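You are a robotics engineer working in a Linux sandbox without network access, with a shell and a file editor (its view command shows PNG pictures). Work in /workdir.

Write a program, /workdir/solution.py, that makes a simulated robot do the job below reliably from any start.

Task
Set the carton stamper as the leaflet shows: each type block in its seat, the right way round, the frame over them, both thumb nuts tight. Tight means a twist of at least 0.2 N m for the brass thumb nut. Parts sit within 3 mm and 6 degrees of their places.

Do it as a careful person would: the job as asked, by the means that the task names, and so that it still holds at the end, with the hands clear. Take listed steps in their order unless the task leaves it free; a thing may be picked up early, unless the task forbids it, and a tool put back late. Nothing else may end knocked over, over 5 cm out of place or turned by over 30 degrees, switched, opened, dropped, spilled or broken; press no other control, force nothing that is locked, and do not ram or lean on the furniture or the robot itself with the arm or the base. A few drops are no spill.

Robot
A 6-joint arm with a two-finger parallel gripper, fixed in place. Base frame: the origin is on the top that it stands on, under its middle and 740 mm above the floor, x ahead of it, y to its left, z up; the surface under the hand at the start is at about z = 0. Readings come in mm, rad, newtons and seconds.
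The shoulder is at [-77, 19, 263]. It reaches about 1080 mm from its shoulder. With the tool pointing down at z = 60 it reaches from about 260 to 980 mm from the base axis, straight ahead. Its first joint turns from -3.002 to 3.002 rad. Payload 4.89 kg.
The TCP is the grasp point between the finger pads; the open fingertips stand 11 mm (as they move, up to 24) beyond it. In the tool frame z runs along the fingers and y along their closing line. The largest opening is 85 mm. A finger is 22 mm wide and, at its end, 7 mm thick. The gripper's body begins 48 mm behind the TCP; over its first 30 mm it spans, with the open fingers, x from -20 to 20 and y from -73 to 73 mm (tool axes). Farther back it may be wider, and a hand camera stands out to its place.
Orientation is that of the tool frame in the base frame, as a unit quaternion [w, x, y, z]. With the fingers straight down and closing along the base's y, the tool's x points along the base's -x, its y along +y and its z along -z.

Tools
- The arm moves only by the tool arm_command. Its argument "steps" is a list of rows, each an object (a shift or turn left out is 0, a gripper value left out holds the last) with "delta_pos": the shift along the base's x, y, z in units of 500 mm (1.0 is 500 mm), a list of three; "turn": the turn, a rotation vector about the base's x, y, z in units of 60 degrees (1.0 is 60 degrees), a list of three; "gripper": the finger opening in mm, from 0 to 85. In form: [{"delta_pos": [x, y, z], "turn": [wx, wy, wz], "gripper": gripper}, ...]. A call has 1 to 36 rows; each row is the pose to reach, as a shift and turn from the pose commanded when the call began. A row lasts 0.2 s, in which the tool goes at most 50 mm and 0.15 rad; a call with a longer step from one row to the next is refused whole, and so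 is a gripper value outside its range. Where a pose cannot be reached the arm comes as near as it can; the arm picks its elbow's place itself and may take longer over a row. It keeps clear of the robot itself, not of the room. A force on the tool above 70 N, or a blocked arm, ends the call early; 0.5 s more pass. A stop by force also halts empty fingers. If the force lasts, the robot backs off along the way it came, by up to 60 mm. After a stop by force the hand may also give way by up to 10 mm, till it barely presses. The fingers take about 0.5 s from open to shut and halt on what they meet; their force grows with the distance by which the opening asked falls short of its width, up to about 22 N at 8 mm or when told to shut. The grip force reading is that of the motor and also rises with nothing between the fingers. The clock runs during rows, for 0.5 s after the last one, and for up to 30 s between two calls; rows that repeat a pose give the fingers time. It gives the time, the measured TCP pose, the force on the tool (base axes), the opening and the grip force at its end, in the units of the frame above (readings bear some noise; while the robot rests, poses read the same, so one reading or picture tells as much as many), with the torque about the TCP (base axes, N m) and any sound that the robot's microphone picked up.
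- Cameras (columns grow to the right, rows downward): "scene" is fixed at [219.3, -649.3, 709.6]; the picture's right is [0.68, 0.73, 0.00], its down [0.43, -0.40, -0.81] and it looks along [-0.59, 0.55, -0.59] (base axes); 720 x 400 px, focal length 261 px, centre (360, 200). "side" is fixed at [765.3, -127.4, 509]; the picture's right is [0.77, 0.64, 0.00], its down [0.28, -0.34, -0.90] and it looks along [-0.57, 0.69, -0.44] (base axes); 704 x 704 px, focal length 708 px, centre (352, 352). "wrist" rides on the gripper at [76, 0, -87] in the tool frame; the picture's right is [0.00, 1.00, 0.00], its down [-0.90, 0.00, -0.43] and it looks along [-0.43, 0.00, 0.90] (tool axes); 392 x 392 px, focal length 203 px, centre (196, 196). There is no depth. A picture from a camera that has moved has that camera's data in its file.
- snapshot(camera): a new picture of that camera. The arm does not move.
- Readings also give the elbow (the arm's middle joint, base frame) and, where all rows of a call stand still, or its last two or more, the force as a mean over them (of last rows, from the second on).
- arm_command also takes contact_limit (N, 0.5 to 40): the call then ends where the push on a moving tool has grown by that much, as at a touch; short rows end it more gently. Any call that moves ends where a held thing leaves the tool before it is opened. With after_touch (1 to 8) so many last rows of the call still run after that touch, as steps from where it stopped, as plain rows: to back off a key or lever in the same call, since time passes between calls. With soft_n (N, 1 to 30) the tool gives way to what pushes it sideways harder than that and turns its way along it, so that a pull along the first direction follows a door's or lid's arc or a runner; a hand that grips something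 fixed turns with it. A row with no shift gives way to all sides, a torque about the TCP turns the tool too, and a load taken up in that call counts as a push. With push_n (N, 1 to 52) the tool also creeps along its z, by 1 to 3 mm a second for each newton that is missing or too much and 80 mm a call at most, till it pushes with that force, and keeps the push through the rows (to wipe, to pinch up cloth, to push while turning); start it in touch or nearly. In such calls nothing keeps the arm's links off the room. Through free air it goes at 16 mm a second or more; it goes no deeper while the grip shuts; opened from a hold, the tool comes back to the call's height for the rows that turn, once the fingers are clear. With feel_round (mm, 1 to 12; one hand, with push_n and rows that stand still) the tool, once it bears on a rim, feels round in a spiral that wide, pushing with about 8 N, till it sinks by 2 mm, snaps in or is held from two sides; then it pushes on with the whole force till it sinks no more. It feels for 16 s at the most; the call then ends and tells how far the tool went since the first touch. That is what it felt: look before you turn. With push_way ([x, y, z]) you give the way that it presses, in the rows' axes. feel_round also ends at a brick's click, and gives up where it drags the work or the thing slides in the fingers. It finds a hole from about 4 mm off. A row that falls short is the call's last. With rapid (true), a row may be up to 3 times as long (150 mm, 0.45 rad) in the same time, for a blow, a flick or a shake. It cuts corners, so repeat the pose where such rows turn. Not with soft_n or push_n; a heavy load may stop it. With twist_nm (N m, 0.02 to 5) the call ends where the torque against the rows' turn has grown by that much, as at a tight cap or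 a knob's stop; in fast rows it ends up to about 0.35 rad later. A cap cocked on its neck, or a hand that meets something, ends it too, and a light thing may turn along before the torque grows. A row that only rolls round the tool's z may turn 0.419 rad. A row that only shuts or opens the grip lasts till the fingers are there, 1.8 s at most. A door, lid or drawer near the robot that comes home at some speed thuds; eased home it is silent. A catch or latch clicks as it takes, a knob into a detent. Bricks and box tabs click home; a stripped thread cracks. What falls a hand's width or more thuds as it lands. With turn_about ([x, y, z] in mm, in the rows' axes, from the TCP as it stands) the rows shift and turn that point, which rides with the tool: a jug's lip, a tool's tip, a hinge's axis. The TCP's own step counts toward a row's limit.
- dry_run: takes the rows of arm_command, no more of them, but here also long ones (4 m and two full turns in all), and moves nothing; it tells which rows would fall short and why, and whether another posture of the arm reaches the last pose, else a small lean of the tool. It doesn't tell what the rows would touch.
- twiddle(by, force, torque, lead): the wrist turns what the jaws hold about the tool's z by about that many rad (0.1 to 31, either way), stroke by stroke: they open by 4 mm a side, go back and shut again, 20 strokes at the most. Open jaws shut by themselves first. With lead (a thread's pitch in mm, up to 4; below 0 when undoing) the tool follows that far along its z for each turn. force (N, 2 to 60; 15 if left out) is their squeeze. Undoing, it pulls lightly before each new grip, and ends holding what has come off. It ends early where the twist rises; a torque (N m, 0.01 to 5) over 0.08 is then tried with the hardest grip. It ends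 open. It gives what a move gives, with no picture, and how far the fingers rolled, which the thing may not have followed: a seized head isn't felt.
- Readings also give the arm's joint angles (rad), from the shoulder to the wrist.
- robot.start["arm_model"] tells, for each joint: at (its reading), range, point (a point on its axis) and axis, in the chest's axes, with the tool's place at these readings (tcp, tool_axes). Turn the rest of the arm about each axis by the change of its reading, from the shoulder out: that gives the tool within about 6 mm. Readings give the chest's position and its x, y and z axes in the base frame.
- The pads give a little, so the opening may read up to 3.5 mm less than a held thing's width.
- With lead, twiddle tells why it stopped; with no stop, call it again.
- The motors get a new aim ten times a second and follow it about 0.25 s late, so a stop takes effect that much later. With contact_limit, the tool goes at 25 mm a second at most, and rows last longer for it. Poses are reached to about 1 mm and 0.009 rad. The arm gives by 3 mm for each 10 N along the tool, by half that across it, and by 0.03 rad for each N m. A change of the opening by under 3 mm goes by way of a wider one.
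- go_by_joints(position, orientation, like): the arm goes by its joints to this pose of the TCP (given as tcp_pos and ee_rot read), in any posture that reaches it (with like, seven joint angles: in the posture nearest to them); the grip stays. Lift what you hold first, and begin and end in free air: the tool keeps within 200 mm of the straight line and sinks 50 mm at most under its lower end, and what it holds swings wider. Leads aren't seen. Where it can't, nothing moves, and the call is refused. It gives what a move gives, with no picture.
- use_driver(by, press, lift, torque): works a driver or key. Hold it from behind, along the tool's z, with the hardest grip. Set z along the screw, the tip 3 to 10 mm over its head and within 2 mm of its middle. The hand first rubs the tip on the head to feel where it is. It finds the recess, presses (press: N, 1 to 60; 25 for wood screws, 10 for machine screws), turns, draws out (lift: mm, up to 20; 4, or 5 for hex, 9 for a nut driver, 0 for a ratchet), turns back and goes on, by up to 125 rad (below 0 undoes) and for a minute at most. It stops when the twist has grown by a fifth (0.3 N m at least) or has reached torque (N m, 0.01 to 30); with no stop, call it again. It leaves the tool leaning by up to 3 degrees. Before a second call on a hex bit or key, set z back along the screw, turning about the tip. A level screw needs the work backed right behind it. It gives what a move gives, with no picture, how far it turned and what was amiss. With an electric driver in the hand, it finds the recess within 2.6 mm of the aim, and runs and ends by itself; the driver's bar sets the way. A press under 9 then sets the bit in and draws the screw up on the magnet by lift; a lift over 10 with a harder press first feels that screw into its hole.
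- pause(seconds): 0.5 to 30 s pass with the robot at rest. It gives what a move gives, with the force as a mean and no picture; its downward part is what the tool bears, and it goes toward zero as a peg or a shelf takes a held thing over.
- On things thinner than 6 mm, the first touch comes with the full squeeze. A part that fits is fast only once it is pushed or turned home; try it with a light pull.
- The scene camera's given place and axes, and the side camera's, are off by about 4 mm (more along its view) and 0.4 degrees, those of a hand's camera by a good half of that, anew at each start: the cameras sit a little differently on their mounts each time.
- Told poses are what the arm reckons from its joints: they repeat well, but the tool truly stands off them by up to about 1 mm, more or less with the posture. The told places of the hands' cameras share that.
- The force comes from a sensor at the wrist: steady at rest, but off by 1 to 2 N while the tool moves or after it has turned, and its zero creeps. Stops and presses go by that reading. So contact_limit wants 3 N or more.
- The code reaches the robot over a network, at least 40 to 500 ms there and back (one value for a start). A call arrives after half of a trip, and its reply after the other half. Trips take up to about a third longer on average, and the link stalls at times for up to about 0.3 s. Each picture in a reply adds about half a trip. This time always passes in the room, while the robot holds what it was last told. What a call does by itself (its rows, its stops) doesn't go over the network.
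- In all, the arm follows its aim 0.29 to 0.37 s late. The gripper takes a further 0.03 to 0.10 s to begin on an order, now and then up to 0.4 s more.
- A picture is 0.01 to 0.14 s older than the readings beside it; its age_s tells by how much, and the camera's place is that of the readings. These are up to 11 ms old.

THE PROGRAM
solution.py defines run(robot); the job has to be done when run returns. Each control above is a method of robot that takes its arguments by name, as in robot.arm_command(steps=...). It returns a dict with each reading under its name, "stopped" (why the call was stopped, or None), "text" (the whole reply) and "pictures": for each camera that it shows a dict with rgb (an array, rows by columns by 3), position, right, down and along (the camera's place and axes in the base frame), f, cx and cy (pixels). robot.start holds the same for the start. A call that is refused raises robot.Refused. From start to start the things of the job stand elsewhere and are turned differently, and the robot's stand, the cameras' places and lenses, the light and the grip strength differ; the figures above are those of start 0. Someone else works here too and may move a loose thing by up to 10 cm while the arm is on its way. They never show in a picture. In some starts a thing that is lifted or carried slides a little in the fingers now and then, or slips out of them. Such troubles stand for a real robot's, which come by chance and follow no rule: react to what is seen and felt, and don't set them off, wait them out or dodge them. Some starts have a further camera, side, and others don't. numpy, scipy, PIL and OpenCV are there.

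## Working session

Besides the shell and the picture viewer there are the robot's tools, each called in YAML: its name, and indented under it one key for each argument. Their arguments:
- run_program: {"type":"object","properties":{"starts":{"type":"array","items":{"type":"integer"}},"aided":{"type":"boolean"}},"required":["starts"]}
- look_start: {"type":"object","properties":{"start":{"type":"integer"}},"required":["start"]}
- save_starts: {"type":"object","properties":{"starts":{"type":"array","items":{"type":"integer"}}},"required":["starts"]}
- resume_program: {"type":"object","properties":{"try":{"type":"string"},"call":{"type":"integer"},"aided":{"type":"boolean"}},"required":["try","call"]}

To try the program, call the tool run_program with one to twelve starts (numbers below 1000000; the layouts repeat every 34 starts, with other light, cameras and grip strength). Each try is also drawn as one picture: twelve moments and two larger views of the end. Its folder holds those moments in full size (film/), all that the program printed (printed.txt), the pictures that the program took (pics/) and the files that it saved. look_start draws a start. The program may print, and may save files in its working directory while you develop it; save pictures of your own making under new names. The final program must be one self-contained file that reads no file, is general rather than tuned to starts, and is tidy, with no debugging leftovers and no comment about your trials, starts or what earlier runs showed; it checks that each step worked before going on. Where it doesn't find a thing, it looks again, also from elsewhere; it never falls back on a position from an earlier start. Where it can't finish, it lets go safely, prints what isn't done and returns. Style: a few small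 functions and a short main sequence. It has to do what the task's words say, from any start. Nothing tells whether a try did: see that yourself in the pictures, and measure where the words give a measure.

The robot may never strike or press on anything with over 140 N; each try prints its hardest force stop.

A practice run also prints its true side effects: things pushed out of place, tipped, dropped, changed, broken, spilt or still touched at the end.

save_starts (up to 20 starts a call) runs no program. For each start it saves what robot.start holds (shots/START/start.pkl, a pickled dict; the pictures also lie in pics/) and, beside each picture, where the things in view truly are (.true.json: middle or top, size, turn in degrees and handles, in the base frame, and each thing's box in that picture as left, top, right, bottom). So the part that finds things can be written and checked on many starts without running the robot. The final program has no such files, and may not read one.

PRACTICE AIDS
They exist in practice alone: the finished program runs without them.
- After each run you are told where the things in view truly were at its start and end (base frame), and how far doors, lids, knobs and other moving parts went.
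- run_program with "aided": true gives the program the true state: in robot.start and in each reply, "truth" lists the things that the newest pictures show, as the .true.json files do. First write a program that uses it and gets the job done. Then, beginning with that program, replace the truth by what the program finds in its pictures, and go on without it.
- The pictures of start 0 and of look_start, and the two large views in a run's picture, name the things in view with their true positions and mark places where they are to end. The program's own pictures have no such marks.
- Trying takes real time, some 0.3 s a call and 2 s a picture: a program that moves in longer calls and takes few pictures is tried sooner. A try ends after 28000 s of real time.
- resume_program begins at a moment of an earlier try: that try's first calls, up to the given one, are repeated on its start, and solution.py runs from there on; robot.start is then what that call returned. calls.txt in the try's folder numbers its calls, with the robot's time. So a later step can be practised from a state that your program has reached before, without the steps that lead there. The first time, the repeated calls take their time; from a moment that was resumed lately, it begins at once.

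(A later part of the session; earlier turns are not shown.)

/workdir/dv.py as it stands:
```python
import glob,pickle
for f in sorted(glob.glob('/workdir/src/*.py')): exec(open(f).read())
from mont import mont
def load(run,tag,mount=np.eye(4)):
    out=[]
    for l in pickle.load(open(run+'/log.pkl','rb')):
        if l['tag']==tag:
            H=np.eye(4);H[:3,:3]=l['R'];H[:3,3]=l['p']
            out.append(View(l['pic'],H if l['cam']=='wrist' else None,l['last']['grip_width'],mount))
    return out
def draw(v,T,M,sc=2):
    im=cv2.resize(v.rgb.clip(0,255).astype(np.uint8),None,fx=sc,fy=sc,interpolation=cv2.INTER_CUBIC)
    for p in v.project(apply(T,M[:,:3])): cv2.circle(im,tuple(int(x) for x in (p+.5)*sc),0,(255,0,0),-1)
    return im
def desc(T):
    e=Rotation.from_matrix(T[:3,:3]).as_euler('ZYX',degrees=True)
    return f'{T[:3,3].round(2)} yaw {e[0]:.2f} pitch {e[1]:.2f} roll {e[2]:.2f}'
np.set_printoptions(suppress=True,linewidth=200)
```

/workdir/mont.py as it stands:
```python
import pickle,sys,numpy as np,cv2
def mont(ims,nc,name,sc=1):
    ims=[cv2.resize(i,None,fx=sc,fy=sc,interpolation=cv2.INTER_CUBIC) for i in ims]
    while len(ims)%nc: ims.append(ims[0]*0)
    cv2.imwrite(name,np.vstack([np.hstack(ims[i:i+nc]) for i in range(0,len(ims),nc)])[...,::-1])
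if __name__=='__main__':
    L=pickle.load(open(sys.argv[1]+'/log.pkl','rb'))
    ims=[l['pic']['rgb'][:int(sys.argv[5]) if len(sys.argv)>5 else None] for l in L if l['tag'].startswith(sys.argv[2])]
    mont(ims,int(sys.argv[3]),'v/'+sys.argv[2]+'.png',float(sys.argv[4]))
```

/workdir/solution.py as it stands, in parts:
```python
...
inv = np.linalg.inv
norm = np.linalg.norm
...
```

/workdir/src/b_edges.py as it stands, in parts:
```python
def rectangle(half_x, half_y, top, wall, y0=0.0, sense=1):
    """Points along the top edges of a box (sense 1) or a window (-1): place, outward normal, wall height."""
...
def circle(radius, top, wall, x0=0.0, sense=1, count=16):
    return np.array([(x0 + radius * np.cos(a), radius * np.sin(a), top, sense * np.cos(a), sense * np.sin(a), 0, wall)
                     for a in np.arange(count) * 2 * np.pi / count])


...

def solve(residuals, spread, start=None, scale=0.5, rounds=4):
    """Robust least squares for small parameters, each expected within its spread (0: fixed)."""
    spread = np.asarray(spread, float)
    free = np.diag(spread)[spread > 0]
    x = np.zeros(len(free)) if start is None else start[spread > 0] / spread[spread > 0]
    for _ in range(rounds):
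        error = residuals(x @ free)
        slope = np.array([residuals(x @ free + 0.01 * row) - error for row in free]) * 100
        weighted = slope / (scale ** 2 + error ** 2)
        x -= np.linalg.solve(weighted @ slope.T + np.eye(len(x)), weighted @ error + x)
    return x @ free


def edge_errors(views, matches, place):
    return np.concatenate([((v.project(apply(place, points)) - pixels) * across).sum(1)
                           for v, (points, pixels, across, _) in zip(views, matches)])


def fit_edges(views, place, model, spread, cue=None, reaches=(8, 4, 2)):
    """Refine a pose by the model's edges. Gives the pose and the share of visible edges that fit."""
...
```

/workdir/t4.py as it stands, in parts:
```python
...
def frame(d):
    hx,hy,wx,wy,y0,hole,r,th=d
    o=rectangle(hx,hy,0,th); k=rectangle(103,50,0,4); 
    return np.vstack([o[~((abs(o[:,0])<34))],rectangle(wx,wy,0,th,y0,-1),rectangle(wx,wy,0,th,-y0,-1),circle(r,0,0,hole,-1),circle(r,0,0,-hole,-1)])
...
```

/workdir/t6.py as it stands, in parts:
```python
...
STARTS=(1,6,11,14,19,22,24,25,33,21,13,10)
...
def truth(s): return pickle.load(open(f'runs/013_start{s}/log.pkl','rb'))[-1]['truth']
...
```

```bash
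cd /workdir && mkdir -p old && cp -r src old/src0 && cat > src/a_geom.py <<'E'
"""Sets the carton stamper: nine type blocks in their seats, the frame over them, two thumb nuts tight.

Lengths are in mm and poses are 4 x 4 matrices in the base frame. Only the wrist camera is used.
"""
import cv2
import numpy as np
from numpy.linalg import inv, norm
from scipy import ndimage
from scipy.spatial.transform import Rotation

DEG = np.pi / 180


# ---------------------------------------------------------------- geometry

def nudge(six):
    """The pose of a shift and a rotation vector."""
    out = np.eye(4)
    out[:3, :3] = cv2.Rodrigues(np.array(six[3:], float))[0]
    out[:3, 3] = six[:3]
    return out


def pose(x=0.0, y=0.0, z=0.0, yaw=0.0):
    return nudge([x, y, z, 0, 0, yaw])


def raised(place, by):
    return pose(z=by) @ place


def apply(place, points):
    return np.asarray(points, float) @ place[:3, :3].T + place[:3, 3]


def yaw_of(place):
    """The turn of a pose's y axis, which for the hand is the closing line."""
    return np.arctan2(-place[0, 1], place[1, 1])


def tilt_of(place):
    return np.arccos(min(1, abs(place[2, 2])))


def rotation_vector(place):
    return Rotation.from_matrix(place[:3, :3]).as_rotvec()


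def wrap(angle):
    return (angle + np.pi) % (2 * np.pi) - np.pi


def grid(half_x, half_y, step, z=0.0):
    """Level points round the origin; columns run along x and rows along y."""
    x, y = np.meshgrid(*(step * np.arange(-round(h / step), round(h / step) + 1.0) for h in (half_x, half_y)))
    return np.dstack([x, y, np.full_like(x, z)])


def solve(residuals, spread, start=None, scale=0.5, rounds=4):
    """Robust least squares for small parameters, each expected within its spread (0: fixed)."""
    spread = np.asarray(spread, float)
    free = np.diag(spread)[spread > 0]
    x = np.zeros(len(free)) if start is None else start[spread > 0] / spread[spread > 0]
    for _ in range(rounds):
        error = residuals(x @ free)
        slope = np.array([residuals(x @ free + row / 20) - residuals(x @ free - row / 20) for row in free]) * 10
        weighted = slope / (scale ** 2 + error ** 2)
        x -= np.linalg.solve(weighted @ slope.T + np.eye(len(x)), weighted @ error + x)
    return x @ free


# ---------------------------------------------------------------- pictures

def redness(rgb):
    return rgb @ np.float32([1, -2, 1]) / 100


def yellowness(rgb):
    return np.log((rgb[..., :2].min(-1) + 30) / (rgb[..., 2] + 30))


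def blueness(rgb):
    return np.log((rgb[..., 2] + 30) / (rgb[..., 0] + 30))


def paleness(rgb):
    return rgb.min(-1) / (rgb.max(-1) + 30)


def sample(image, pixels, how=cv2.INTER_LINEAR):
    flat = np.clip(pixels, -9, 9999).reshape(-1, pixels.shape[-2], 2).astype(np.float32)
    return cv2.remap(image, flat, None, how).reshape(pixels.shape[:-1] + image.shape[2:])


class View:
    """A wrist picture with its camera's pose; `clear` marks the pixels that nothing hides."""

    def __init__(self, picture, hand, opening, mount):
        self.rgb = picture["rgb"].astype(np.float32)
        self.told = pose(*picture["position"])
        axes = np.column_stack([picture[k] for k in ("right", "down", "along")])
        self.told[:3, :3] = Rotation.from_matrix(axes).as_matrix()
        self.camera, self.hand = self.told @ mount, hand
        self.focal, self.centre = picture["f"], np.array([picture["cx"], picture["cy"]]) - 0.5
        self.clear = np.zeros(self.rgb.shape[:2], np.float32)
        self.clear[2:int(self.centre[1] + self.focal / 3), 2:-2] = 1
        reach = np.interp(opening, [28, 44, 60, 85], [25, 23, 20, 12])
        for side in (-1, 1):
            finger = [(x, side * (opening / 2 + y), z) for x in (-13, 13) for y in (-1, 17) for z in (-30, reach)]
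            outline = cv2.convexHull(self.project(apply(hand, finger)).round().astype(np.int32))
            cv2.fillConvexPoly(self.clear, outline, 0)

    def project(self, points):
        local = apply(inv(self.camera), points)
        return self.centre + self.focal * local[..., :2] / np.maximum(local[..., 2:], 1)

    def hide(self, place, half_x, half_y):
        """Leaves out the pixels that show a rectangle."""
        camera = inv(place) @ self.camera
        pixels = np.dstack(np.indices(self.clear.shape)[::-1])
        rays = np.insert((pixels - self.centre) / self.focal, 2, 1, axis=-1) @ camera[:3, :3].T
        depth = -camera[2, 3] / (rays[..., 2] + 1e-9)
        hits = abs(camera[:3, 3] + rays * depth[..., None])
        self.clear[(depth > 0) & (hits[..., 0] < half_x) & (hits[..., 1] < half_y)] = 0


def mosaic(views, cue, points):
    """A cue at points in the room, as a mean over the views that show them."""
    total, count = 0.01 * np.median(cue(views[0].rgb)), 0.01
    for view in views:
        pixels = view.project(points)
        seen = sample(view.clear, pixels)
        total, count = total + seen * cue(sample(view.rgb, pixels)), count + seen
    return total / count


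def spots(views, cue, centre, half, size, least):
    """Places round a centre, and at its height, where a cue stands out; the strongest first."""
    points = centre + grid(half, half, 2)
    shown = mosaic(views, cue, points)
    peak = ndimage.white_tophat(ndimage.gaussian_filter(shown, size / 8), size)
    found = (peak == ndimage.maximum_filter(peak, size)) & (peak > least)
    return list(points[found][np.argsort(-peak[found])])


class Pattern:
    """What a thing looks like: points on and round it, and how strongly a cue shows at each."""

    def __init__(self, cue, points, values, noise):
        self.cue, self.noise = cue, noise
        self.points, self.values = points.reshape(-1, 3), values.ravel().astype(np.float32)

    def correlation(self, shown, seen=slice(None)):
        wanted = self.values[seen] - self.values[seen].mean()
        wanted /= len(wanted) * wanted.std() + 1e-6
        return np.tensordot(wanted, shown, 1) / np.sqrt(shown.var(0) + self.noise ** 2)

    def search(self, views, centre, half, step, turns=36):
        """The upright pose within `half` of a centre that matches best, and how well (up to 1)."""
        levels, level = np.unique(self.points[:, 2], return_inverse=True)
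        places = centre + grid(half, half, step)
        rim = int(norm(self.points[:, :2], axis=1).max() / step) + 1
        wide = (len(places) // 2 + rim) * step
        maps = np.float32([mosaic(views, self.cue, centre + grid(wide, wide, step, z)) for z in levels])
        windows = np.lib.stride_tricks.sliding_window_view(maps, places.shape[:2], axis=(1, 2))
        yaws = np.arange(turns) * 2 * np.pi / turns
        cells = [rim + (apply(pose(yaw=yaw), self.points) / step).round().astype(int) for yaw in yaws]
        scores = np.array([self.correlation(windows[level, cell[:, 1], cell[:, 0]]) for cell in cells])
        turn, row, column = np.unravel_index(scores.argmax(), scores.shape)
        return pose(*places[row, column], yaws[turn]), scores.max()

    def fit(self, views, place, spread):
        """Refines a pose. Gives it, and how well the views match it."""
        seen = [(v, self.cue(v.rgb), sample(v.clear, v.project(apply(place, self.points))) > 0.99) for v in views]
        seen = [entry for entry in seen if entry[2].mean() > 0.4]
        if not seen:
            return place, 0.0

        def shown(change):
            points = apply(place @ nudge(change), self.points)
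            return [(sample(image, view.project(points[mask])), mask) for view, image, mask in seen]

        def level(values):
            return (values - values.mean()) / (values.std() + 1e-6)
        best = solve(lambda c: np.concatenate([level(s) - level(self.values[m]) for s, m in shown(c)]),
                     spread, scale=2, rounds=8)
        return place @ nudge(best), np.mean([self.correlation(*entry) for entry in shown(best)])


E
python3 - <<'E'
import re
s=open('/workdir/src/b_edges.py').read()
a=s.index('def solve'); b=s.index('def edge_errors')
s=s[:a]+s[b:]+'\n\n'
open('/workdir/src/b_edges.py','w').write(s)
E
cat > src/c_parts.py <<'E'
# ---------------------------------------------------------------- the parts

# The leaflet's seats in its order, in the plate's frame (yellow strip towards -y, type upright towards +y).
SEATS = {"L": (57, 26), "O": (28.5, 26), "T": (0, 26), "arrows": (-42.75, 26),
         "4": (57, -26), "2": (28.5, -26), "7": (0, -26), "3": (-28.5, -26), "5": (-57, -26)}
STUDS = (89, -89)

# Outlines of the mirrored type, in quarters of a millimetre.
OUTLINES = {
    "L": "26,42 10,42 10,-26 -26,-26 -26,-42 26,-42",
    "O": "0,42 14,39 26,30 33,16 36,0 33,-16 26,-30 14,-39 0,-42 -14,-39 -26,-30 -33,-16 -36,0 -33,16 -26,30 -14,39"
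         "/0,26 11,23 19,13 22,0 19,-13 11,-23 0,-26 -11,-23 -19,-13 -22,0 -19,13 -11,23",
    "T": "-35,42 -35,26 -8,26 -8,-42 8,-42 8,26 35,26 35,42",
    "arrows": "44,44 12,4 32,4 32,-36 56,-36 56,4 76,4/-44,44 -12,4 -32,4 -32,-36 -56,-36 -56,4 -76,4",
    "4": "-12,42 -20,42 -20,-2 -28,-2 -28,-16 -20,-16 -20,-42 -4,-42 -4,-16 28,-16 28,-8/-4,11 6,-2 -4,-2",
    "2": "26,34 16,41 6,42 -4,40 -12,35 -18,26 -21,16 -18,2 -3,-26 -26,-26 -26,-42 30,-42 3,-5 -4,9 -3,19 4,25 "
         "14,25 26,13",
    "7": "-27,42 9,-43 23,-37 -3,26 27,26 27,42",
    "3": "21,37 12,41 0,42 -12,37 -19,28 -21,16 -15,1 -21,-8 -22,-20 -15,-35 -4,-41 8,-42 22,-36 22,-18 12,-25 2,-26 "
         "-5,-20 -4,-11 9,-6 9,9 -3,14 -4,20 2,25 12,26 21,21",
    "5": "-20,42 -20,26 3,26 3,12 -11,8 -20,-1 -24,-11 -23,-24 -18,-33 -8,-40 4,-42 16,-40 24,-35 24,-18 12,-26 0,-25 "
         "-7,-20 -8,-11 0,-4 19,-4 19,42",
    "1": "-8,42 -8,-42 8,-42 8,42",
}


def type_pattern(outline):
    """The face of a type block; its origin is the middle of the face."""
    rings = [np.int32([point.split(",") for point in ring.split()]) for ring in outline.split("/")]
    drawn = cv2.fillPoly(np.zeros((241, 481), np.float32), [2 * ring + (240, 120) for ring in rings], 1)
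    points = grid(24 if rings[0].max() > 50 else 10.4, 12, 0.8)
    return Pattern(redness, points, sample(ndimage.gaussian_filter(drawn, 5), 8 * points[..., :2] + (240, 120)), 0.08)


def box_pattern(cue, half_x, half_y, step, place, hollow=np.inf):
    """A rectangle that shows a cue more strongly than a band round it."""
    points = grid(half_x + 2 * step, half_y + 2 * step, step)
    depth = ([half_x, half_y] - abs(points[..., :2])).min(-1)
    return Pattern(cue, apply(place, points[depth < hollow]), np.clip(depth[depth < hollow] / step, -0.5, 0.5), 0.1)


def frame_pattern():
    """The clamping frame with its two windows; its origin is the middle of its top."""
    points = grid(110, 60, 5)
    x, y = abs(points[..., 0]), abs(points[..., 1])
    return Pattern(blueness, points, (x < 103) & (y < 52) & ((x > 72.5) | (abs(y - 26) > 14.75)), 0.1)


TYPE = {name: type_pattern(outline) for name, outline in OUTLINES.items()}
SHEET = nudge([0, -27, 133, 62.5 * DEG, 0, 0])
LEAFLET = box_pattern(paleness, 210, 150, 20, SHEET, hollow=45)
PLATE = box_pattern(blueness, 105, 62, 10, pose(z=12))
PLATE_EDGES = rectangle(105, 62, 12, 12)
FRAME = frame_pattern()
FRAME_EDGES = np.vstack([[row for row in rectangle(103, 50, 0, 0) if abs(row[0]) > 34],
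                         *(rectangle(72.5, 14.75, 0, 0, y, -1) for y in (26, -26)),
                         *(circle(3.5, 0, 0, x, -1) for x in STUDS)])


E
sed -i '1,/^class Arm/{/^class Arm/!d}' src/m_arm.py
cat > t9.py <<'E'
exec(open('dv.py').read())
import time
from t6 import STARTS,truth
MT=pickle.load(open('mounts.pkl','rb'))
def err(T,t,sym=2*np.pi): return (T[:2,3]-t['centre'][:2]).round(0),round(((yaw_of(T)-t['yaw']*DEG+sym/2)%sym-sym/2)/DEG)
for s in STARTS:
    tr=truth(s); g=lambda n:[t for t in tr if n in t['name']]
    V=load(f'runs/013_start{s}','pan'); O=load(f'runs/013_start{s}','over')
    t0=time.time()
    out=[]
    for v in V:
        T,sc=PLATE.search([v],v.hand[:3,3]*[1,1,0],600,10,24); out.append((int(norm(err(T,g('plate')[0])[0])),round(float(sc),2)))
    print(s,'plate',out,round(time.time()-t0,1)); t0=time.time()
    c=np.array(g('plate')[0]['centre'])*[1,1,0]
    T,sc=LEAFLET.search(O+V[:1],c,600,15,48); T2,s2=LEAFLET.fit(O+V[:1],T,[20,20,0,0,0,.1])
    print('   leaflet',err(T,g('leaflet')[0]),round(sc,2),err(T2,g('leaflet')[0]),round(s2,2),round(time.time()-t0,1),end=''); t0=time.time()
    for v in O: v.hide(T2@SHEET,220,160)
    T,sc=FRAME.search(O,c+[0,0,22],450,5,36)
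    print('   frame',err(T,g('frame')[0],np.pi),round(sc,2),round(time.time()-t0,1)); t0=time.time()
    for nm,cue,z,size,least in (('block',redness,33,24,.08),('nut',yellowness,15,24,.12)):
        sp=spots(O,cue,c+[0,0,z],550,size,least)
        P=np.array([t['centre'][:2] for t in g(nm)])
        print('   ',nm,''.join('o' if norm(P-p[:2],axis=1).min()<20 else '.' for p in sp),'missed',[p for p in P if min(norm(q[:2]-p) for q in sp)>20],end='')
    print()
E
python3 t9.py
```

```text
1 plate [(238, 0.39), (14, 0.46), (5, 0.69), (242, 0.36)] 1.0
   leaflet (array([-2.,  5.]), 3) 0.23 (array([-2.,  5.]), 3) 0.0 0.7   frame (array([1., 0.]), 0) 0.79 3.7
    block oooooooo.oo missed []    nut oo..... missed []
6 plate [(6, 0.62), (5, 0.61), (6, 0.59), (11, 0.6)] 1.4
   leaflet (array([745., 171.]), 174) 0.25 (array([746., 170.]), 173) 0.47 0.7   frame (array([ 4., -3.]), 0) 0.7 3.9
    block ooooooo.....o..... missed [array([182., 726.]), array([182., 678.])]    nut oo....... missed []
11 plate [(5, 0.72), (16, 0.63), (16, 0.6), (6, 0.69)] 1.1
   leaflet (array([10.,  4.]), -5) 0.21 (array([10.,  4.]), -5) 0.0 0.7   frame (array([-2.,  5.]), 0) 0.71 3.7
    block ooooooooo. missed [array([118., 765.])]    nut oo....... missed []
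14 plate [(6, 0.69), (12, 0.64), (12, 0.71), (13, 0.71)] 1.3
   leaflet (array([ 9., -5.]), -1) 0.32 (array([ 5., -7.]), -2) 0.48 0.7   frame (array([0., 1.]), 0) 0.75 3.7
    block oooooooo.. missed [array([142., 709.]), array([196., 673.])]    nut o.o....... missed []
19 plate [(8, 0.5), (8, 0.69), (803, 0.47), (5, 0.63)] 1.4
   leaflet (array([ 3., 23.]), 4) 0.35 (array([ 3., 24.]), 4) 0.31 0.8   frame (array([-1., -1.]), 0) 0.73 3.8
    block ooooo.oooo.o missed []    nut oo..... missed []
22 plate [(4, 0.69), (4, 0.65), (4, 0.67), (4, 0.71)] 1.3
   leaflet (array([-5.,  1.]), 2) 0.28 (array([-4., -0.]), 1) 0.59 0.7   frame (array([0., 1.]), 0) 0.71 3.4
    block oooooooooo. missed [array([218., 748.])]    nut oo..... missed []
24 plate [(2, 0.42), (8, 0.49), (8, 0.7), (257, 0.38)] 0.9
   leaflet (array([716., -99.]), -174) 0.28 (array([720., -97.]), -175) 0.41 0.6   frame (array([ 2., -1.]), -4) 0.65 3.1
    block oo..ooo.o.o...o.. missed [array([447., 706.]), array([188., 664.])]    nut .oo.......... missed []
25 plate [(10, 0.67), (11, 0.68), (11, 0.68), (12, 0.66)] 0.9
   leaflet (array([472., -59.]), -170) 0.29 (array([476., -59.]), -170) 0.37 0.6   frame (array([ 1., -1.]), 0) 0.74 3.2
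    block o.oo.ooo.oo..o missed [array([380., 603.])]    nut .o............. missed [array([348., 362.])]
33 plate [(3, 0.71), (13, 0.69), (7, 0.63), (3, 0.71)] 1.0
   leaflet (array([-4., -5.]), 0) 0.31 (array([-4., -4.]), 0) 0.61 0.6   frame (array([3., 2.]), 0) 0.71 3.1
    block ooooo........o....... missed [array([216., 584.]), array([255., 678.]), array([192., 652.]), array([250., 618.])]    nut oo...... missed []
21 plate [(3, 0.65), (4, 0.68), (14, 0.64), (14, 0.61)] 0.9
   leaflet (array([523., -75.]), 154) 0.21 (array([523., -75.]), 154) 0.2 0.6   frame (array([2., 2.]), 0) 0.68 3.2
    block ooooooo......o........ missed [array([190., 760.]), array([190., 664.])]    nut .o.......... missed [array([400., 294.])]
13 plate [(9, 0.49), (9, 0.67), (9, 0.68), (5, 0.65)] 0.9
   leaflet (array([ 480., -102.]), 175) 0.25 (array([ 482., -101.]), 176) 0.28 0.6   frame (array([ 3., -1.]), 2) 0.72 3.1
    block oo.ooo.ooo.o.... missed [array([150., 624.])]    nut .o........... missed [array([402., 222.])]
10 plate [(651, 0.54), (8, 0.72), (601, 0.46), (18, 0.71)] 0.9
   leaflet (array([15.,  1.]), -5) 0.27 (array([15.,  3.]), -6) 0.12 0.6   frame (array([0., 1.]), 2) 0.69 3.1
    block oooo........o.o. missed [array([242., 675.]), array([178., 772.]), array([177., 724.]), array([244., 771.])]    nut oo....... missed []
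```

```bash
cd /workdir && cat > t5.py <<'E'
exec(open('dv.py').read())
ims=[]
for s in (24,21):
    O=load(f'runs/013_start{s}','over')
    ims+=[v.rgb.astype(np.uint8)[:280] for v in O]
    ims+=[np.dstack([((paleness(v.rgb)-.4)*500).clip(0,255).astype(np.uint8)[:280]]*3) for v in O]
mont(ims,4,'v/a.png',1)
E
python3 t5.py
```

```text
(no output)
```

View /workdir/v/a.png

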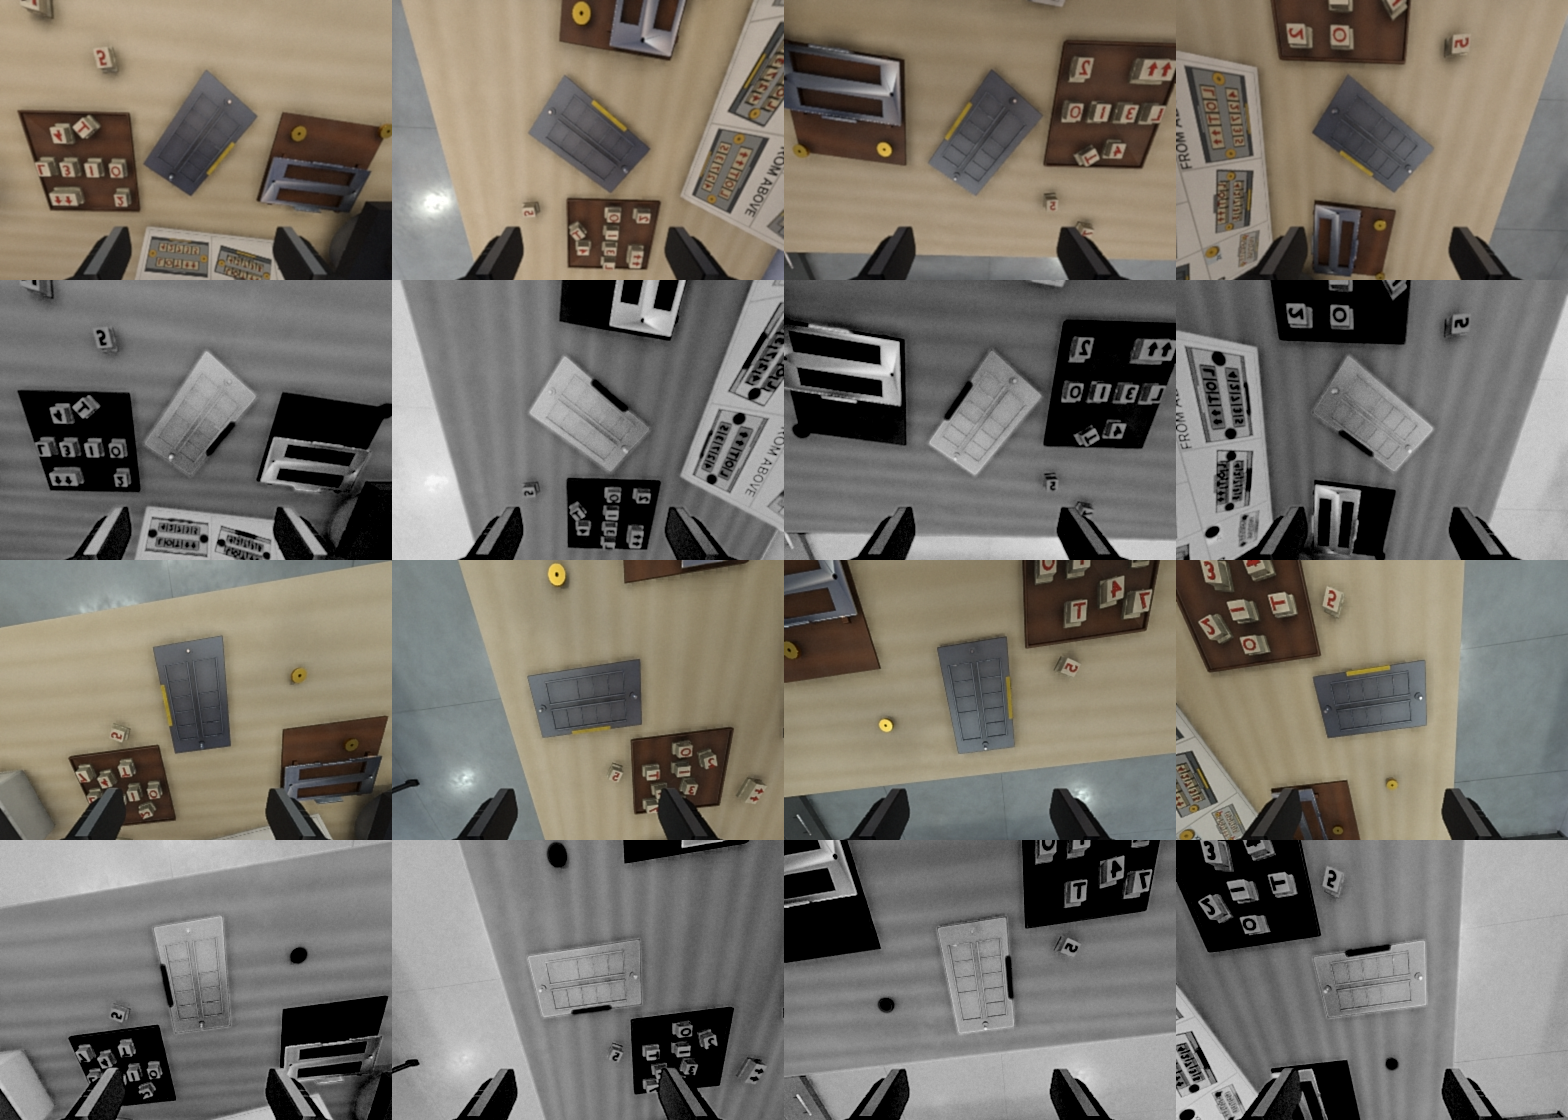

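```bash
cd /workdir && python3 - <<'E'
s=open('src/a_geom.py').read()
s=s.replace('''def yellowness(''','''def bright_red(rgb):
    """Red type from afar, where it blurs with its pale face; the dark wood counts for little."""
    red, green, blue = cv2.split(rgb)
    excess = red + blue - green * np.percentile((red + blue) / (green + 1), 30)
    return np.minimum(excess, 2 * (red - green)).clip(0) * red / np.percentile(red, 80) ** 2


def yellowness(''')
s=s.replace('''    return rgb.min(-1) / (rgb.max(-1) + 30)
''','''    """Paper, with its print closed over."""
    return ndimage.grey_closing(rgb.min(-1) / (rgb.max(-1) + 30), 15).clip(0.55)
''')
a=s.index('def mosaic'); b=s.index('def spots')
s=s[:a]+'''def mosaic(views, cue, points):
    """A cue at points in the room, as a mean over the views that show them; near views count most."""
    total, count = 1e-4 * np.median(cue(views[0].rgb)), 1e-4
    for view in views:
        pixels = view.project(points)
        weight = sample(view.clear, pixels) * (400 / norm(points - view.camera[:3, 3], axis=-1)) ** 6
        total, count = total + weight * sample(cue(view.rgb), pixels), count + weight
    return total / count


'''+s[b:]
s=s.replace('''maps = np.float32([mosaic(views, self.cue, centre + grid(wide, wide, step, z)) for z in levels])''','''maps = np.float32(mosaic(views, self.cue, centre + [grid(wide, wide, step, z) for z in levels]))''')
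open('src/a_geom.py','w').write(s)
E
cat > t9.py <<'E'
exec(open('dv.py').read())
import time
from t6 import STARTS,truth
MT=pickle.load(open('mounts.pkl','rb'))
def err(T,t,sym=2*np.pi): return (T[:2,3]-t['centre'][:2]).round(0),round(((yaw_of(T)-t['yaw']*DEG+sym/2)%sym-sym/2)/DEG)
ims=[]
for s in STARTS:
    tr=truth(s); g=lambda n:[t for t in tr if n in t['name']]
    V=load(f'runs/013_start{s}','pan',MT[s][0]); O=load(f'runs/013_start{s}','over',MT[s][0])
    t0=time.time()
    c=np.array(g('plate')[0]['centre'])*[1,1,0]
    T,sc=LEAFLET.search(O+V,c,600,15,48)
    print(s,'leaflet',err(T,g('leaflet')[0]),round(sc,2),round(time.time()-t0,1),end=''); t0=time.time()
    t=g('leaflet')[0]; T2=pose(*t['centre'][:2],0,t['yaw']*DEG)
    for v in O: v.hide(T2@SHEET,220,160)
    for nm,cue,z,size,least in (('block',bright_red,33,20,.04),('nut',yellowness,15,20,.12)):
        sp=spots(O,cue,c+[0,0,z],550,size,least)
        P=np.array([t['centre'][:2] for t in g(nm)])
        print('   ',nm,''.join('o' if norm(P-p[:2],axis=1).min()<20 else '.' for p in sp),'missed',[p for p in P if min(norm(q[:2]-p) for q in sp)>20],end='')
        if s in (33,22,10): ims.append(np.dstack([(mosaic(O,cue,c+grid(500,500,2,z))*(700 if nm=='block' else 250)).clip(0,255).astype(np.uint8)]*3))
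    print()
mont(ims[::2]+ims[1::2],3,'v/a.png')
E
python3 t9.py
```

```text
1 leaflet (array([-2.,  5.]), 3) 0.27 0.5    block ooooooooooo missed []    nut oo..... missed []
6 leaflet (array([745., -99.]), 174) 0.36 0.4    block oooooooo missed [array([182., 726.]), array([182., 678.])]    nut oo....... missed []
11 leaflet (array([-5.,  4.]), 2) 0.36 0.5    block ooooooooo missed [array([118., 765.])]    nut oo........ missed []
14 leaflet (array([-6., -5.]), -1) 0.53 0.4    block ooooooooooo missed []    nut o..o...... missed []
19 leaflet (array([3., 8.]), 4) 0.51 0.4    block ooooooooooo missed []    nut oo..... missed []
22 leaflet (array([-5.,  1.]), 2) 0.41 0.4    block ooooooooooo.. missed [array([218., 748.])]    nut oo..... missed []
24 leaflet (array([ 731., -219.]), -174) 0.38 0.4    block oooooooooo. missed [array([447., 706.])]    nut oo..... missed []
25 leaflet (array([ 487., -149.]), -170) 0.22 0.4    block oooooooooo missed []    nut oo...... missed []
33 leaflet (array([-4., 10.]), 0) 0.48 0.4    block oooooooooo missed []    nut oo...... missed []
21 leaflet (array([-2.,  0.]), -3) 0.32 0.4    block oooooooooo missed [array([190., 760.])]    nut oo....... missed []
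13 leaflet (array([0., 3.]), -5) 0.32 0.5    block ooooooooooo missed []    nut oo..... missed []
10 leaflet (array([-15.,   1.]), 2) 0.39 0.4    block ooooooooooo missed []    nut oo......... missed []
```

View /workdir/v/a.png

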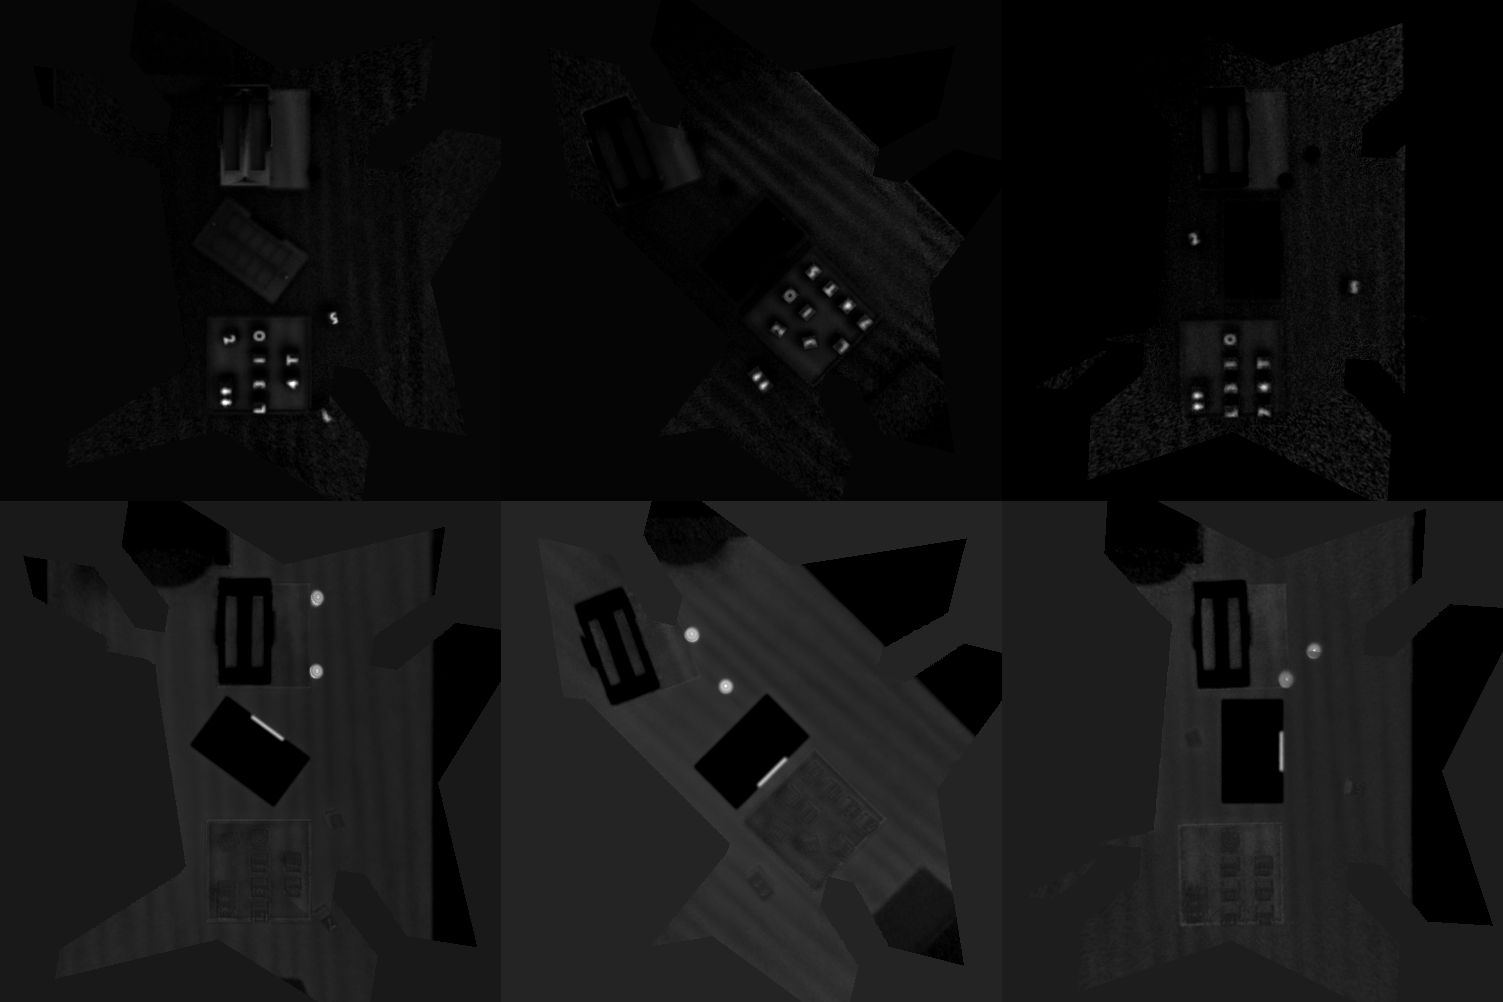

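```bash
cd /workdir && cat > t10.py <<'E'
exec(open('dv.py').read())
import time
from t6 import STARTS,truth
MT=pickle.load(open('mounts.pkl','rb'))
def err(T,t,sym=2*np.pi): return int(norm(T[:2,3]-t['centre'][:2])),round(((yaw_of(T)-t['yaw']*DEG+sym/2)%sym-sym/2)/DEG)
def c1(rgb):
    pale=rgb.min(-1)/(rgb.max(-1)+30)
    paper=ndimage.grey_closing(pale,15)
    ink=ndimage.grey_closing(ndimage.gaussian_filter(paper-pale,2),41)
    return (paper-.6).clip(0)*((ink-.05)*15).clip(0,1)*3
def c2(rgb):
    pale=ndimage.gaussian_filter(rgb.min(-1)/(rgb.max(-1)+30),.7).clip(.6)
    return ndimage.grey_closing(ndimage.black_tophat(pale,13),41)*4
def c3(rgb):
    pale=ndimage.gaussian_filter(rgb.min(-1)/(rgb.max(-1)+30),.7).clip(.6)
    return ndimage.gaussian_filter(ndimage.black_tophat(pale,13)**2,6)**.5*8
for s in STARTS:
    tr=truth(s); g=lambda n:[t for t in tr if n in t['name']]
    V=load(f'runs/013_start{s}','pan'); O=load(f'runs/013_start{s}','over')
    c=np.array(g('plate')[0]['centre'])*[1,1,0]
    print(s,end=' ')
    for cue in (paleness,c1,c2):
      for h,st in ((45,20),(999,30)):
        T,sc=box_pattern(cue,210,150,st,SHEET,h).search(O+V,c,600,15,48)
        print(err(T,g('leaflet')[0]),round(float(sc),2),end=' | ')
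    print()
E
python3 t10.py
cat > t11.py <<'E'
exec(open('dv.py').read())
import time
from t6 import STARTS,truth
MT=pickle.load(open('mounts.pkl','rb'))
NM=dict(zip(['letter l','letter o','letter t','figure four','figure two','figure seven','figure three','figure five','figure one','arrows'],['L','O','T','4','2','7','3','5','1','arrows']))
if __name__=='__main__':
  for s in STARTS:
    out=[];t0=time.time()
    for n,k in NM.items():
        t=[t for t in truth(s) if n in t['name']][0]
        V=load(f'runs/013_start{s}',n+' block',MT[s][0])[:2]
        c=np.array([*t['centre'][:2],33])
        r=[]
        for kk,p in TYPE.items():
            T,sc=p.search(V[:1],c,12,1.0,24); T,sc=p.fit(V[:1],T,[2,2,0,0,0,.1]); r.append((sc,kk,T))
        r.sort(key=lambda x:-x[0])
        T,sc=TYPE[k].fit(V,r[0][2],[2,2,3,0,0,.1])
        T5,sc5=TYPE[k].fit(V,T,[2,2,3,.1,.1,.1])
        z0=5 if t['centre'][2]>19 else 0
        out.append((r[0][1]==k,r[0][0],r[0][0]-r[1][0],sc,*(T[:2,3]-t['centre'][:2]),T[2,3]-z0,wrap(2*(yaw_of(T)-t['yaw']*DEG))/2/DEG,k in 'O1' or abs(wrap(yaw_of(T)-t['yaw']*DEG))<1,tilt_of(T5)/DEG))
    o=np.array(out,float)
    print(s,o.min(0).round(2),o.max(0)[4:].round(2),round(time.time()-t0))
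E
python3 t11.py
```

```text
1 (5, 3) 0.26 | (23, 3) 0.33 | (51, -12) 0.43 | (152, 175) 0.51 | (68, -4) 0.38 | (152, 175) 0.54 | 
6 (751, 174) 0.34 | (736, 174) 0.43 | (21, -6) 0.46 | (160, 174) 0.61 | (36, -6) 0.46 | (145, 174) 0.6 | 
11 (6, -5) 0.35 | (27, -5) 0.43 | (6, -5) 0.5 | (10, -5) 0.67 | (36, -5) 0.53 | (6, -5) 0.67 | 
14 (7, -1) 0.53 | (10, -1) 0.53 | (7, -1) 0.61 | (11, -1) 0.76 | (21, -1) 0.58 | (11, -1) 0.75 | 
19 (8, 4) 0.5 | (8, 4) 0.57 | (25, -4) 0.69 | (13, -4) 0.86 | (13, -4) 0.66 | (13, -4) 0.86 | 
22 (5, 2) 0.4 | (10, 2) 0.5 | (24, -6) 0.47 | (5, -6) 0.69 | (37, -6) 0.5 | (24, 2) 0.72 | 
24 (763, -174) 0.38 | (748, 178) 0.47 | (34, -9) 0.36 | (168, 178) 0.43 | (34, -9) 0.4 | (161, -174) 0.46 | 
25 (509, -170) 0.22 | (134, 32) 0.29 | (26, -12) 0.34 | (142, -170) 0.44 | (26, -12) 0.27 | (144, -170) 0.46 | 
33 (6, 0) 0.5 | (12, 0) 0.55 | (21, 0) 0.5 | (19, -7) 0.68 | (21, 0) 0.58 | (21, 0) 0.74 | 
21 (2, -3) 0.31 | (193, 176) 0.35 | (35, -3) 0.4 | (148, 169) 0.63 | (47, -11) 0.44 | (151, 176) 0.64 | 
13 (12, -5) 0.32 | (19, -5) 0.4 | (30, -5) 0.52 | (12, -5) 0.54 | (30, -5) 0.44 | (3, -5) 0.52 | 
10 (15, 2) 0.39 | (21, 2) 0.49 | (15, 2) 0.56 | (29, -5) 0.75 | (21, 2) 0.52 | (14, -5) 0.73 | 
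1 [ 1.    0.95  0.08  0.94  0.54  0.89 30.53 -0.62  1.    0.79] [ 1.15  1.66 32.07  0.87  1.    5.32] 4
6 [ 1.    0.96  0.09  0.95 -0.54 -0.25 30.88 -1.04  1.    0.51] [ 0.61  0.2  32.14  0.69  1.    5.59] 4
11 [ 1.    0.96  0.09  0.95 -0.66 -0.61 30.69 -0.5   1.    0.42] [ 0.37  0.14 31.93  0.69  1.    4.91] 4
14 [ 1.    0.96  0.09  0.95 -0.42 -0.04 30.61 -0.9   1.    0.17] [ 0.46  0.58 31.57  0.86  1.    3.75] 4
19 [ 1.    0.96  0.08  0.94 -0.3   0.12 31.05 -0.58  1.    0.37] [ 0.72  0.53 32.04  0.65  1.    4.72] 4
22 [ 1.    0.95  0.08  0.5  -0.51 -0.28 26.56 -1.01  1.    0.37] [ 0.65  0.7  31.87  1.04  1.    4.68] 4
24 [ 1.    0.94  0.08  0.93 -0.2  -0.5  31.07 -0.33  1.    0.49] [ 0.46  0.35 32.26  1.4   1.    3.95] 4
25 [ 1.    0.94  0.08  0.94 -0.35  0.1  30.52 -0.63  1.    0.48] [ 0.75  0.66 31.56  0.61  1.    3.54] 4
33 [ 1.    0.95  0.08  0.93 -1.05 -0.18 30.67 -0.76  1.    0.92] [-0.05  0.88 31.89  0.22  1.    3.95] 4
21 [ 1.    0.95  0.08  0.93 -0.55 -0.44 30.05 -0.8   1.    0.68] [ 0.59 -0.23 31.36  0.71  1.    3.67] 4
13 [ 1.    0.96  0.08  0.95  0.11 -0.41 30.04 -1.41  1.    1.02] [ 1.12  1.03 32.02  0.1   1.    4.  ] 4
10 [ 1.    0.95  0.09  0.94 -0.45 -0.84 29.99 -0.95  1.    0.95] [ 0.43  0.33 31.71  0.9   1.    3.54] 4
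```

```bash
cd /workdir && cat > t12.py <<'E'
exec(open('dv.py').read())
from t6 import STARTS,truth
MT=pickle.load(open('mounts.pkl','rb'))
NUT_EDGES=np.vstack([circle(13,0,9,count=32),circle(3.2,0,0,sense=-1,count=12)])
P=grid(16,16,1); r=norm(P,axis=-1); NUT=Pattern(yellowness,P[r<16.5],((r<13)&(r>3))[r<16.5],.05)
ims=[]
for s in STARTS:
    for i,t in enumerate([t for t in truth(s) if 'nut' in t['name']]):
        V=load(f'runs/013_start{s}','brass thumb nut',MT[s][0])[2*i:2*i+2]
        if not V: continue
        c=np.array([*t['centre'][:2],16])
        T,sc=NUT.search(V[:1],c,30,1.0,1)
        T,sc2=NUT.fit(V,T,[3,3,5,0,0,0])
        T2,sh=fit_edges(V,T,NUT_EDGES,[3,3,5,.4,.4,0],np.array([.6,.6,-1.4]),(5,4,3,2,2))
        print(s,round(sc,2),round(sc2,2),round(sh,2),t['centre'],t['tilt'],(apply(T2,[0,0,-6.5])-t['centre']).round(1),round(tilt_of(T2)/DEG),round(np.arctan2(T2[1,2],T2[0,2])/DEG))
        if t['tilt'] or s in (33,1):
          for v in V:
            u=(v.project(T2[:3,3])*4).astype(int); im=draw(v,T2,NUT_EDGES,4); ims.append(cv2.getRectSubPix(im,(200,200),tuple(map(float,u))))
mont(ims,8,'v/a.png')
E
sed -i 's/,0,(255,0,0),-1)/,sc\/\/4,(255,0,0),-1)/' dv.py; python3 t12.py
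```

```text
1 0.91 0.86 0.06 [389.0, 207.0, 7.0] 0 [ 8.3 -1.2  1.3] 12 161
1 0.91 0.88 0.12 [400.0, 311.0, 7.0] 0 [-6.9 -5.9  5.9] 48 37
6 0.81 0.76 0.12 [302.0, 159.0, 10.0] 42 [-4.6 -1.  -1.7] 41 8
6 0.87 0.9 0.15 [292.0, 298.0, 15.0] 0 [ 6.8 -7.1  7.2] 62 103
11 0.92 0.89 0.14 [393.0, 266.0, 7.0] 0 [-9.2  5.1  9.2] 53 -14
11 0.82 0.78 0.11 [302.0, 315.0, 10.0] 45 [-1.7 -2.4  2.5] 12 -42
14 0.91 0.88 0.1 [338.0, 223.0, 7.0] 0 [-10.1   0.8   7.8] 58 28
14 0.92 0.87 0.11 [304.0, 339.0, 7.0] 0 [-8.9 -4.1  8.4] 56 50
19 0.83 0.84 0.13 [252.0, 179.0, 15.0] 0 [-8.1 -4.4  4.6] 46 19
19 0.93 0.89 0.06 [404.0, 345.0, 7.0] 0 [6.7 3.  1.4] 12 -155
22 0.88 0.85 0.13 [306.0, 137.0, 8.0] 13 [-7.9 -0.   8.2] 58 28
22 0.86 0.84 0.11 [304.0, 285.0, 8.0] 15 [-7.4 -1.5  8.9] 57 23
24 0.86 0.88 0.14 [274.0, 98.0, 15.0] 0 [-9.6 -0.6  8.6] 58 28
24 0.83 0.83 0.11 [266.0, 265.0, 15.0] 0 [-4.9 -8.   6.7] 52 50
25 0.82 0.87 0.04 [244.0, 132.0, 15.0] 0 [3.  5.2 4.6] 7 -155
25 0.9 0.87 0.1 [348.0, 362.0, 7.0] 0 [-8.2 -4.   8. ] 56 52
33 0.9 0.87 0.11 [22.0, 257.0, 7.0] 0 [-7.  -7.4 12.9] 59 70
33 0.91 0.89 0.11 [89.0, 362.0, 7.0] 0 [-6.6 -6.7  8.6] 56 75
21 0.82 0.84 0.12 [246.0, 177.0, 15.0] 0 [-7.9 -5.2  6.3] 50 49
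21 0.9 0.88 0.12 [400.0, 294.0, 7.0] 0 [-8.  -4.9  5. ] 49 40
13 0.92 0.87 0.11 [402.0, 222.0, 7.0] 0 [-8.1 -3.7  6.3] 51 36
13 0.84 0.83 0.12 [248.0, 227.0, 15.0] 0 [-8.6 -3.3  8. ] 50 24
10 0.88 0.85 0.11 [345.0, 248.0, 7.0] 0 [-9.4 -5.3 11. ] 63 62
10 0.84 0.84 0.12 [289.0, 308.0, 15.0] 0 [-8.5 -4.9  7.1] 53 45
```

View /workdir/v/a.png

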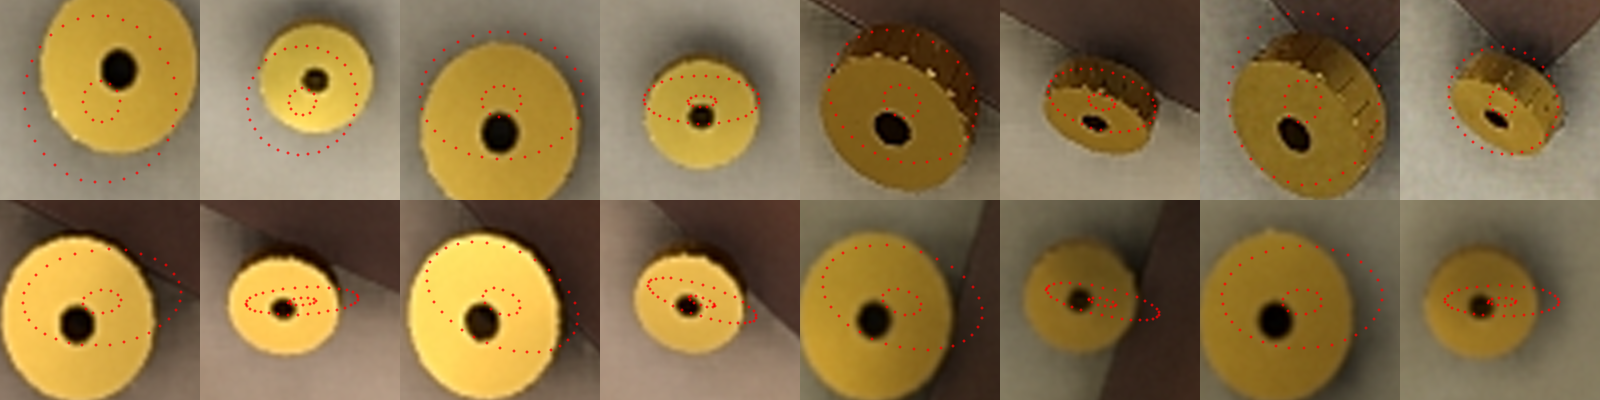

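```bash
cd /workdir && sed -i 's/np.array(\[.6,.6,-1.4\])/np.array([-.6,-.6,1.5])/; s/circle(3.2/circle(3.0/' t12.py && sed -i 's/        if t\[.tilt.\] or s in (33,1):/        T3,s3=NUT.fit(V,T,[3,3,5,.4,.4,0]); print("      pat",(apply(T3,[0,0,-6.5])-t["centre"]).round(1),round(tilt_of(T3)\/DEG),round(s3,2)) if t["tilt"] or s in (1,33) else 0\n&/' t12.py && python3 t12.py
```

```text
1 0.91 0.86 0.9 [389.0, 207.0, 7.0] 0 [ 1.7  0.1 -0.2] 7 -132
      pat [ 1.9  0.2 -1.8] 10 0.87
1 0.91 0.88 0.87 [400.0, 311.0, 7.0] 0 [1.1 0.  0.1] 7 -136
      pat [ 1.   0.3 -1. ] 9 0.89
6 0.81 0.76 0.53 [302.0, 159.0, 10.0] 42 [2.  0.2 2.1] 8 -172
      pat [-0.5  0.4 -0.8] 17 0.79
6 0.87 0.9 0.83 [292.0, 298.0, 15.0] 0 [0.3 0.1 0. ] 6 -151
11 0.92 0.89 0.92 [393.0, 266.0, 7.0] 0 [-0.1 -0.1  0.1] 5 174
11 0.82 0.78 0.42 [302.0, 315.0, 10.0] 45 [ 0.7 -0.3 -0.1] 9 -64
      pat [-1.2 -0.5 -2.1] 19 0.81
14 0.91 0.88 0.89 [338.0, 223.0, 7.0] 0 [0.1 0.8 0.1] 8 -174
14 0.92 0.87 0.89 [304.0, 339.0, 7.0] 0 [ 0.5 -0.1  0.4] 7 -153
19 0.83 0.84 0.77 [252.0, 179.0, 15.0] 0 [1.  1.1 1.9] 9 -134
19 0.93 0.89 0.91 [404.0, 345.0, 7.0] 0 [0.4 0.3 0.3] 5 -130
22 0.88 0.85 0.62 [306.0, 137.0, 8.0] 13 [ 1.9 -0.3  0. ] 10 132
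      pat [0.9 0.4 0.4] 2 0.85
22 0.86 0.84 0.61 [304.0, 285.0, 8.0] 15 [2.2 0.4 1. ] 8 -158
      pat [0.9 0.7 0.4] 5 0.84
24 0.86 0.88 0.81 [274.0, 98.0, 15.0] 0 [0.3 1.  1.1] 8 -141
24 0.83 0.83 0.76 [266.0, 265.0, 15.0] 0 [-0.2 -0.1  3.3] 4 64
25 0.82 0.87 0.71 [244.0, 132.0, 15.0] 0 [ 0.2 -0.5  2.9] 5 112
25 0.9 0.87 0.8 [348.0, 362.0, 7.0] 0 [ 0.9  0.3 -0. ] 7 -150
33 0.9 0.87 0.84 [22.0, 257.0, 7.0] 0 [-0.   0.4  0.7] 6 -155
      pat [-0.3  0.5  0.1] 6 0.87
33 0.91 0.89 0.88 [89.0, 362.0, 7.0] 0 [0.1 0.6 0.3] 6 -140
      pat [ 0.   0.8 -0.5] 8 0.89
21 0.82 0.84 0.78 [246.0, 177.0, 15.0] 0 [ 1.1 -0.3  2.8] 10 -174
21 0.9 0.88 0.86 [400.0, 294.0, 7.0] 0 [ 1.1 -0.3 -0.6] 9 -168
13 0.92 0.87 0.86 [402.0, 222.0, 7.0] 0 [ 1.3 -0.3  0.2] 7 167
13 0.84 0.83 0.81 [248.0, 227.0, 15.0] 0 [ 1.1 -0.4  2.9] 11 153
10 0.88 0.85 0.78 [345.0, 248.0, 7.0] 0 [ 0.1 -0.2  0. ] 10 -153
10 0.84 0.84 0.78 [289.0, 308.0, 15.0] 0 [ 0.1 -0.   0.5] 12 -159
```

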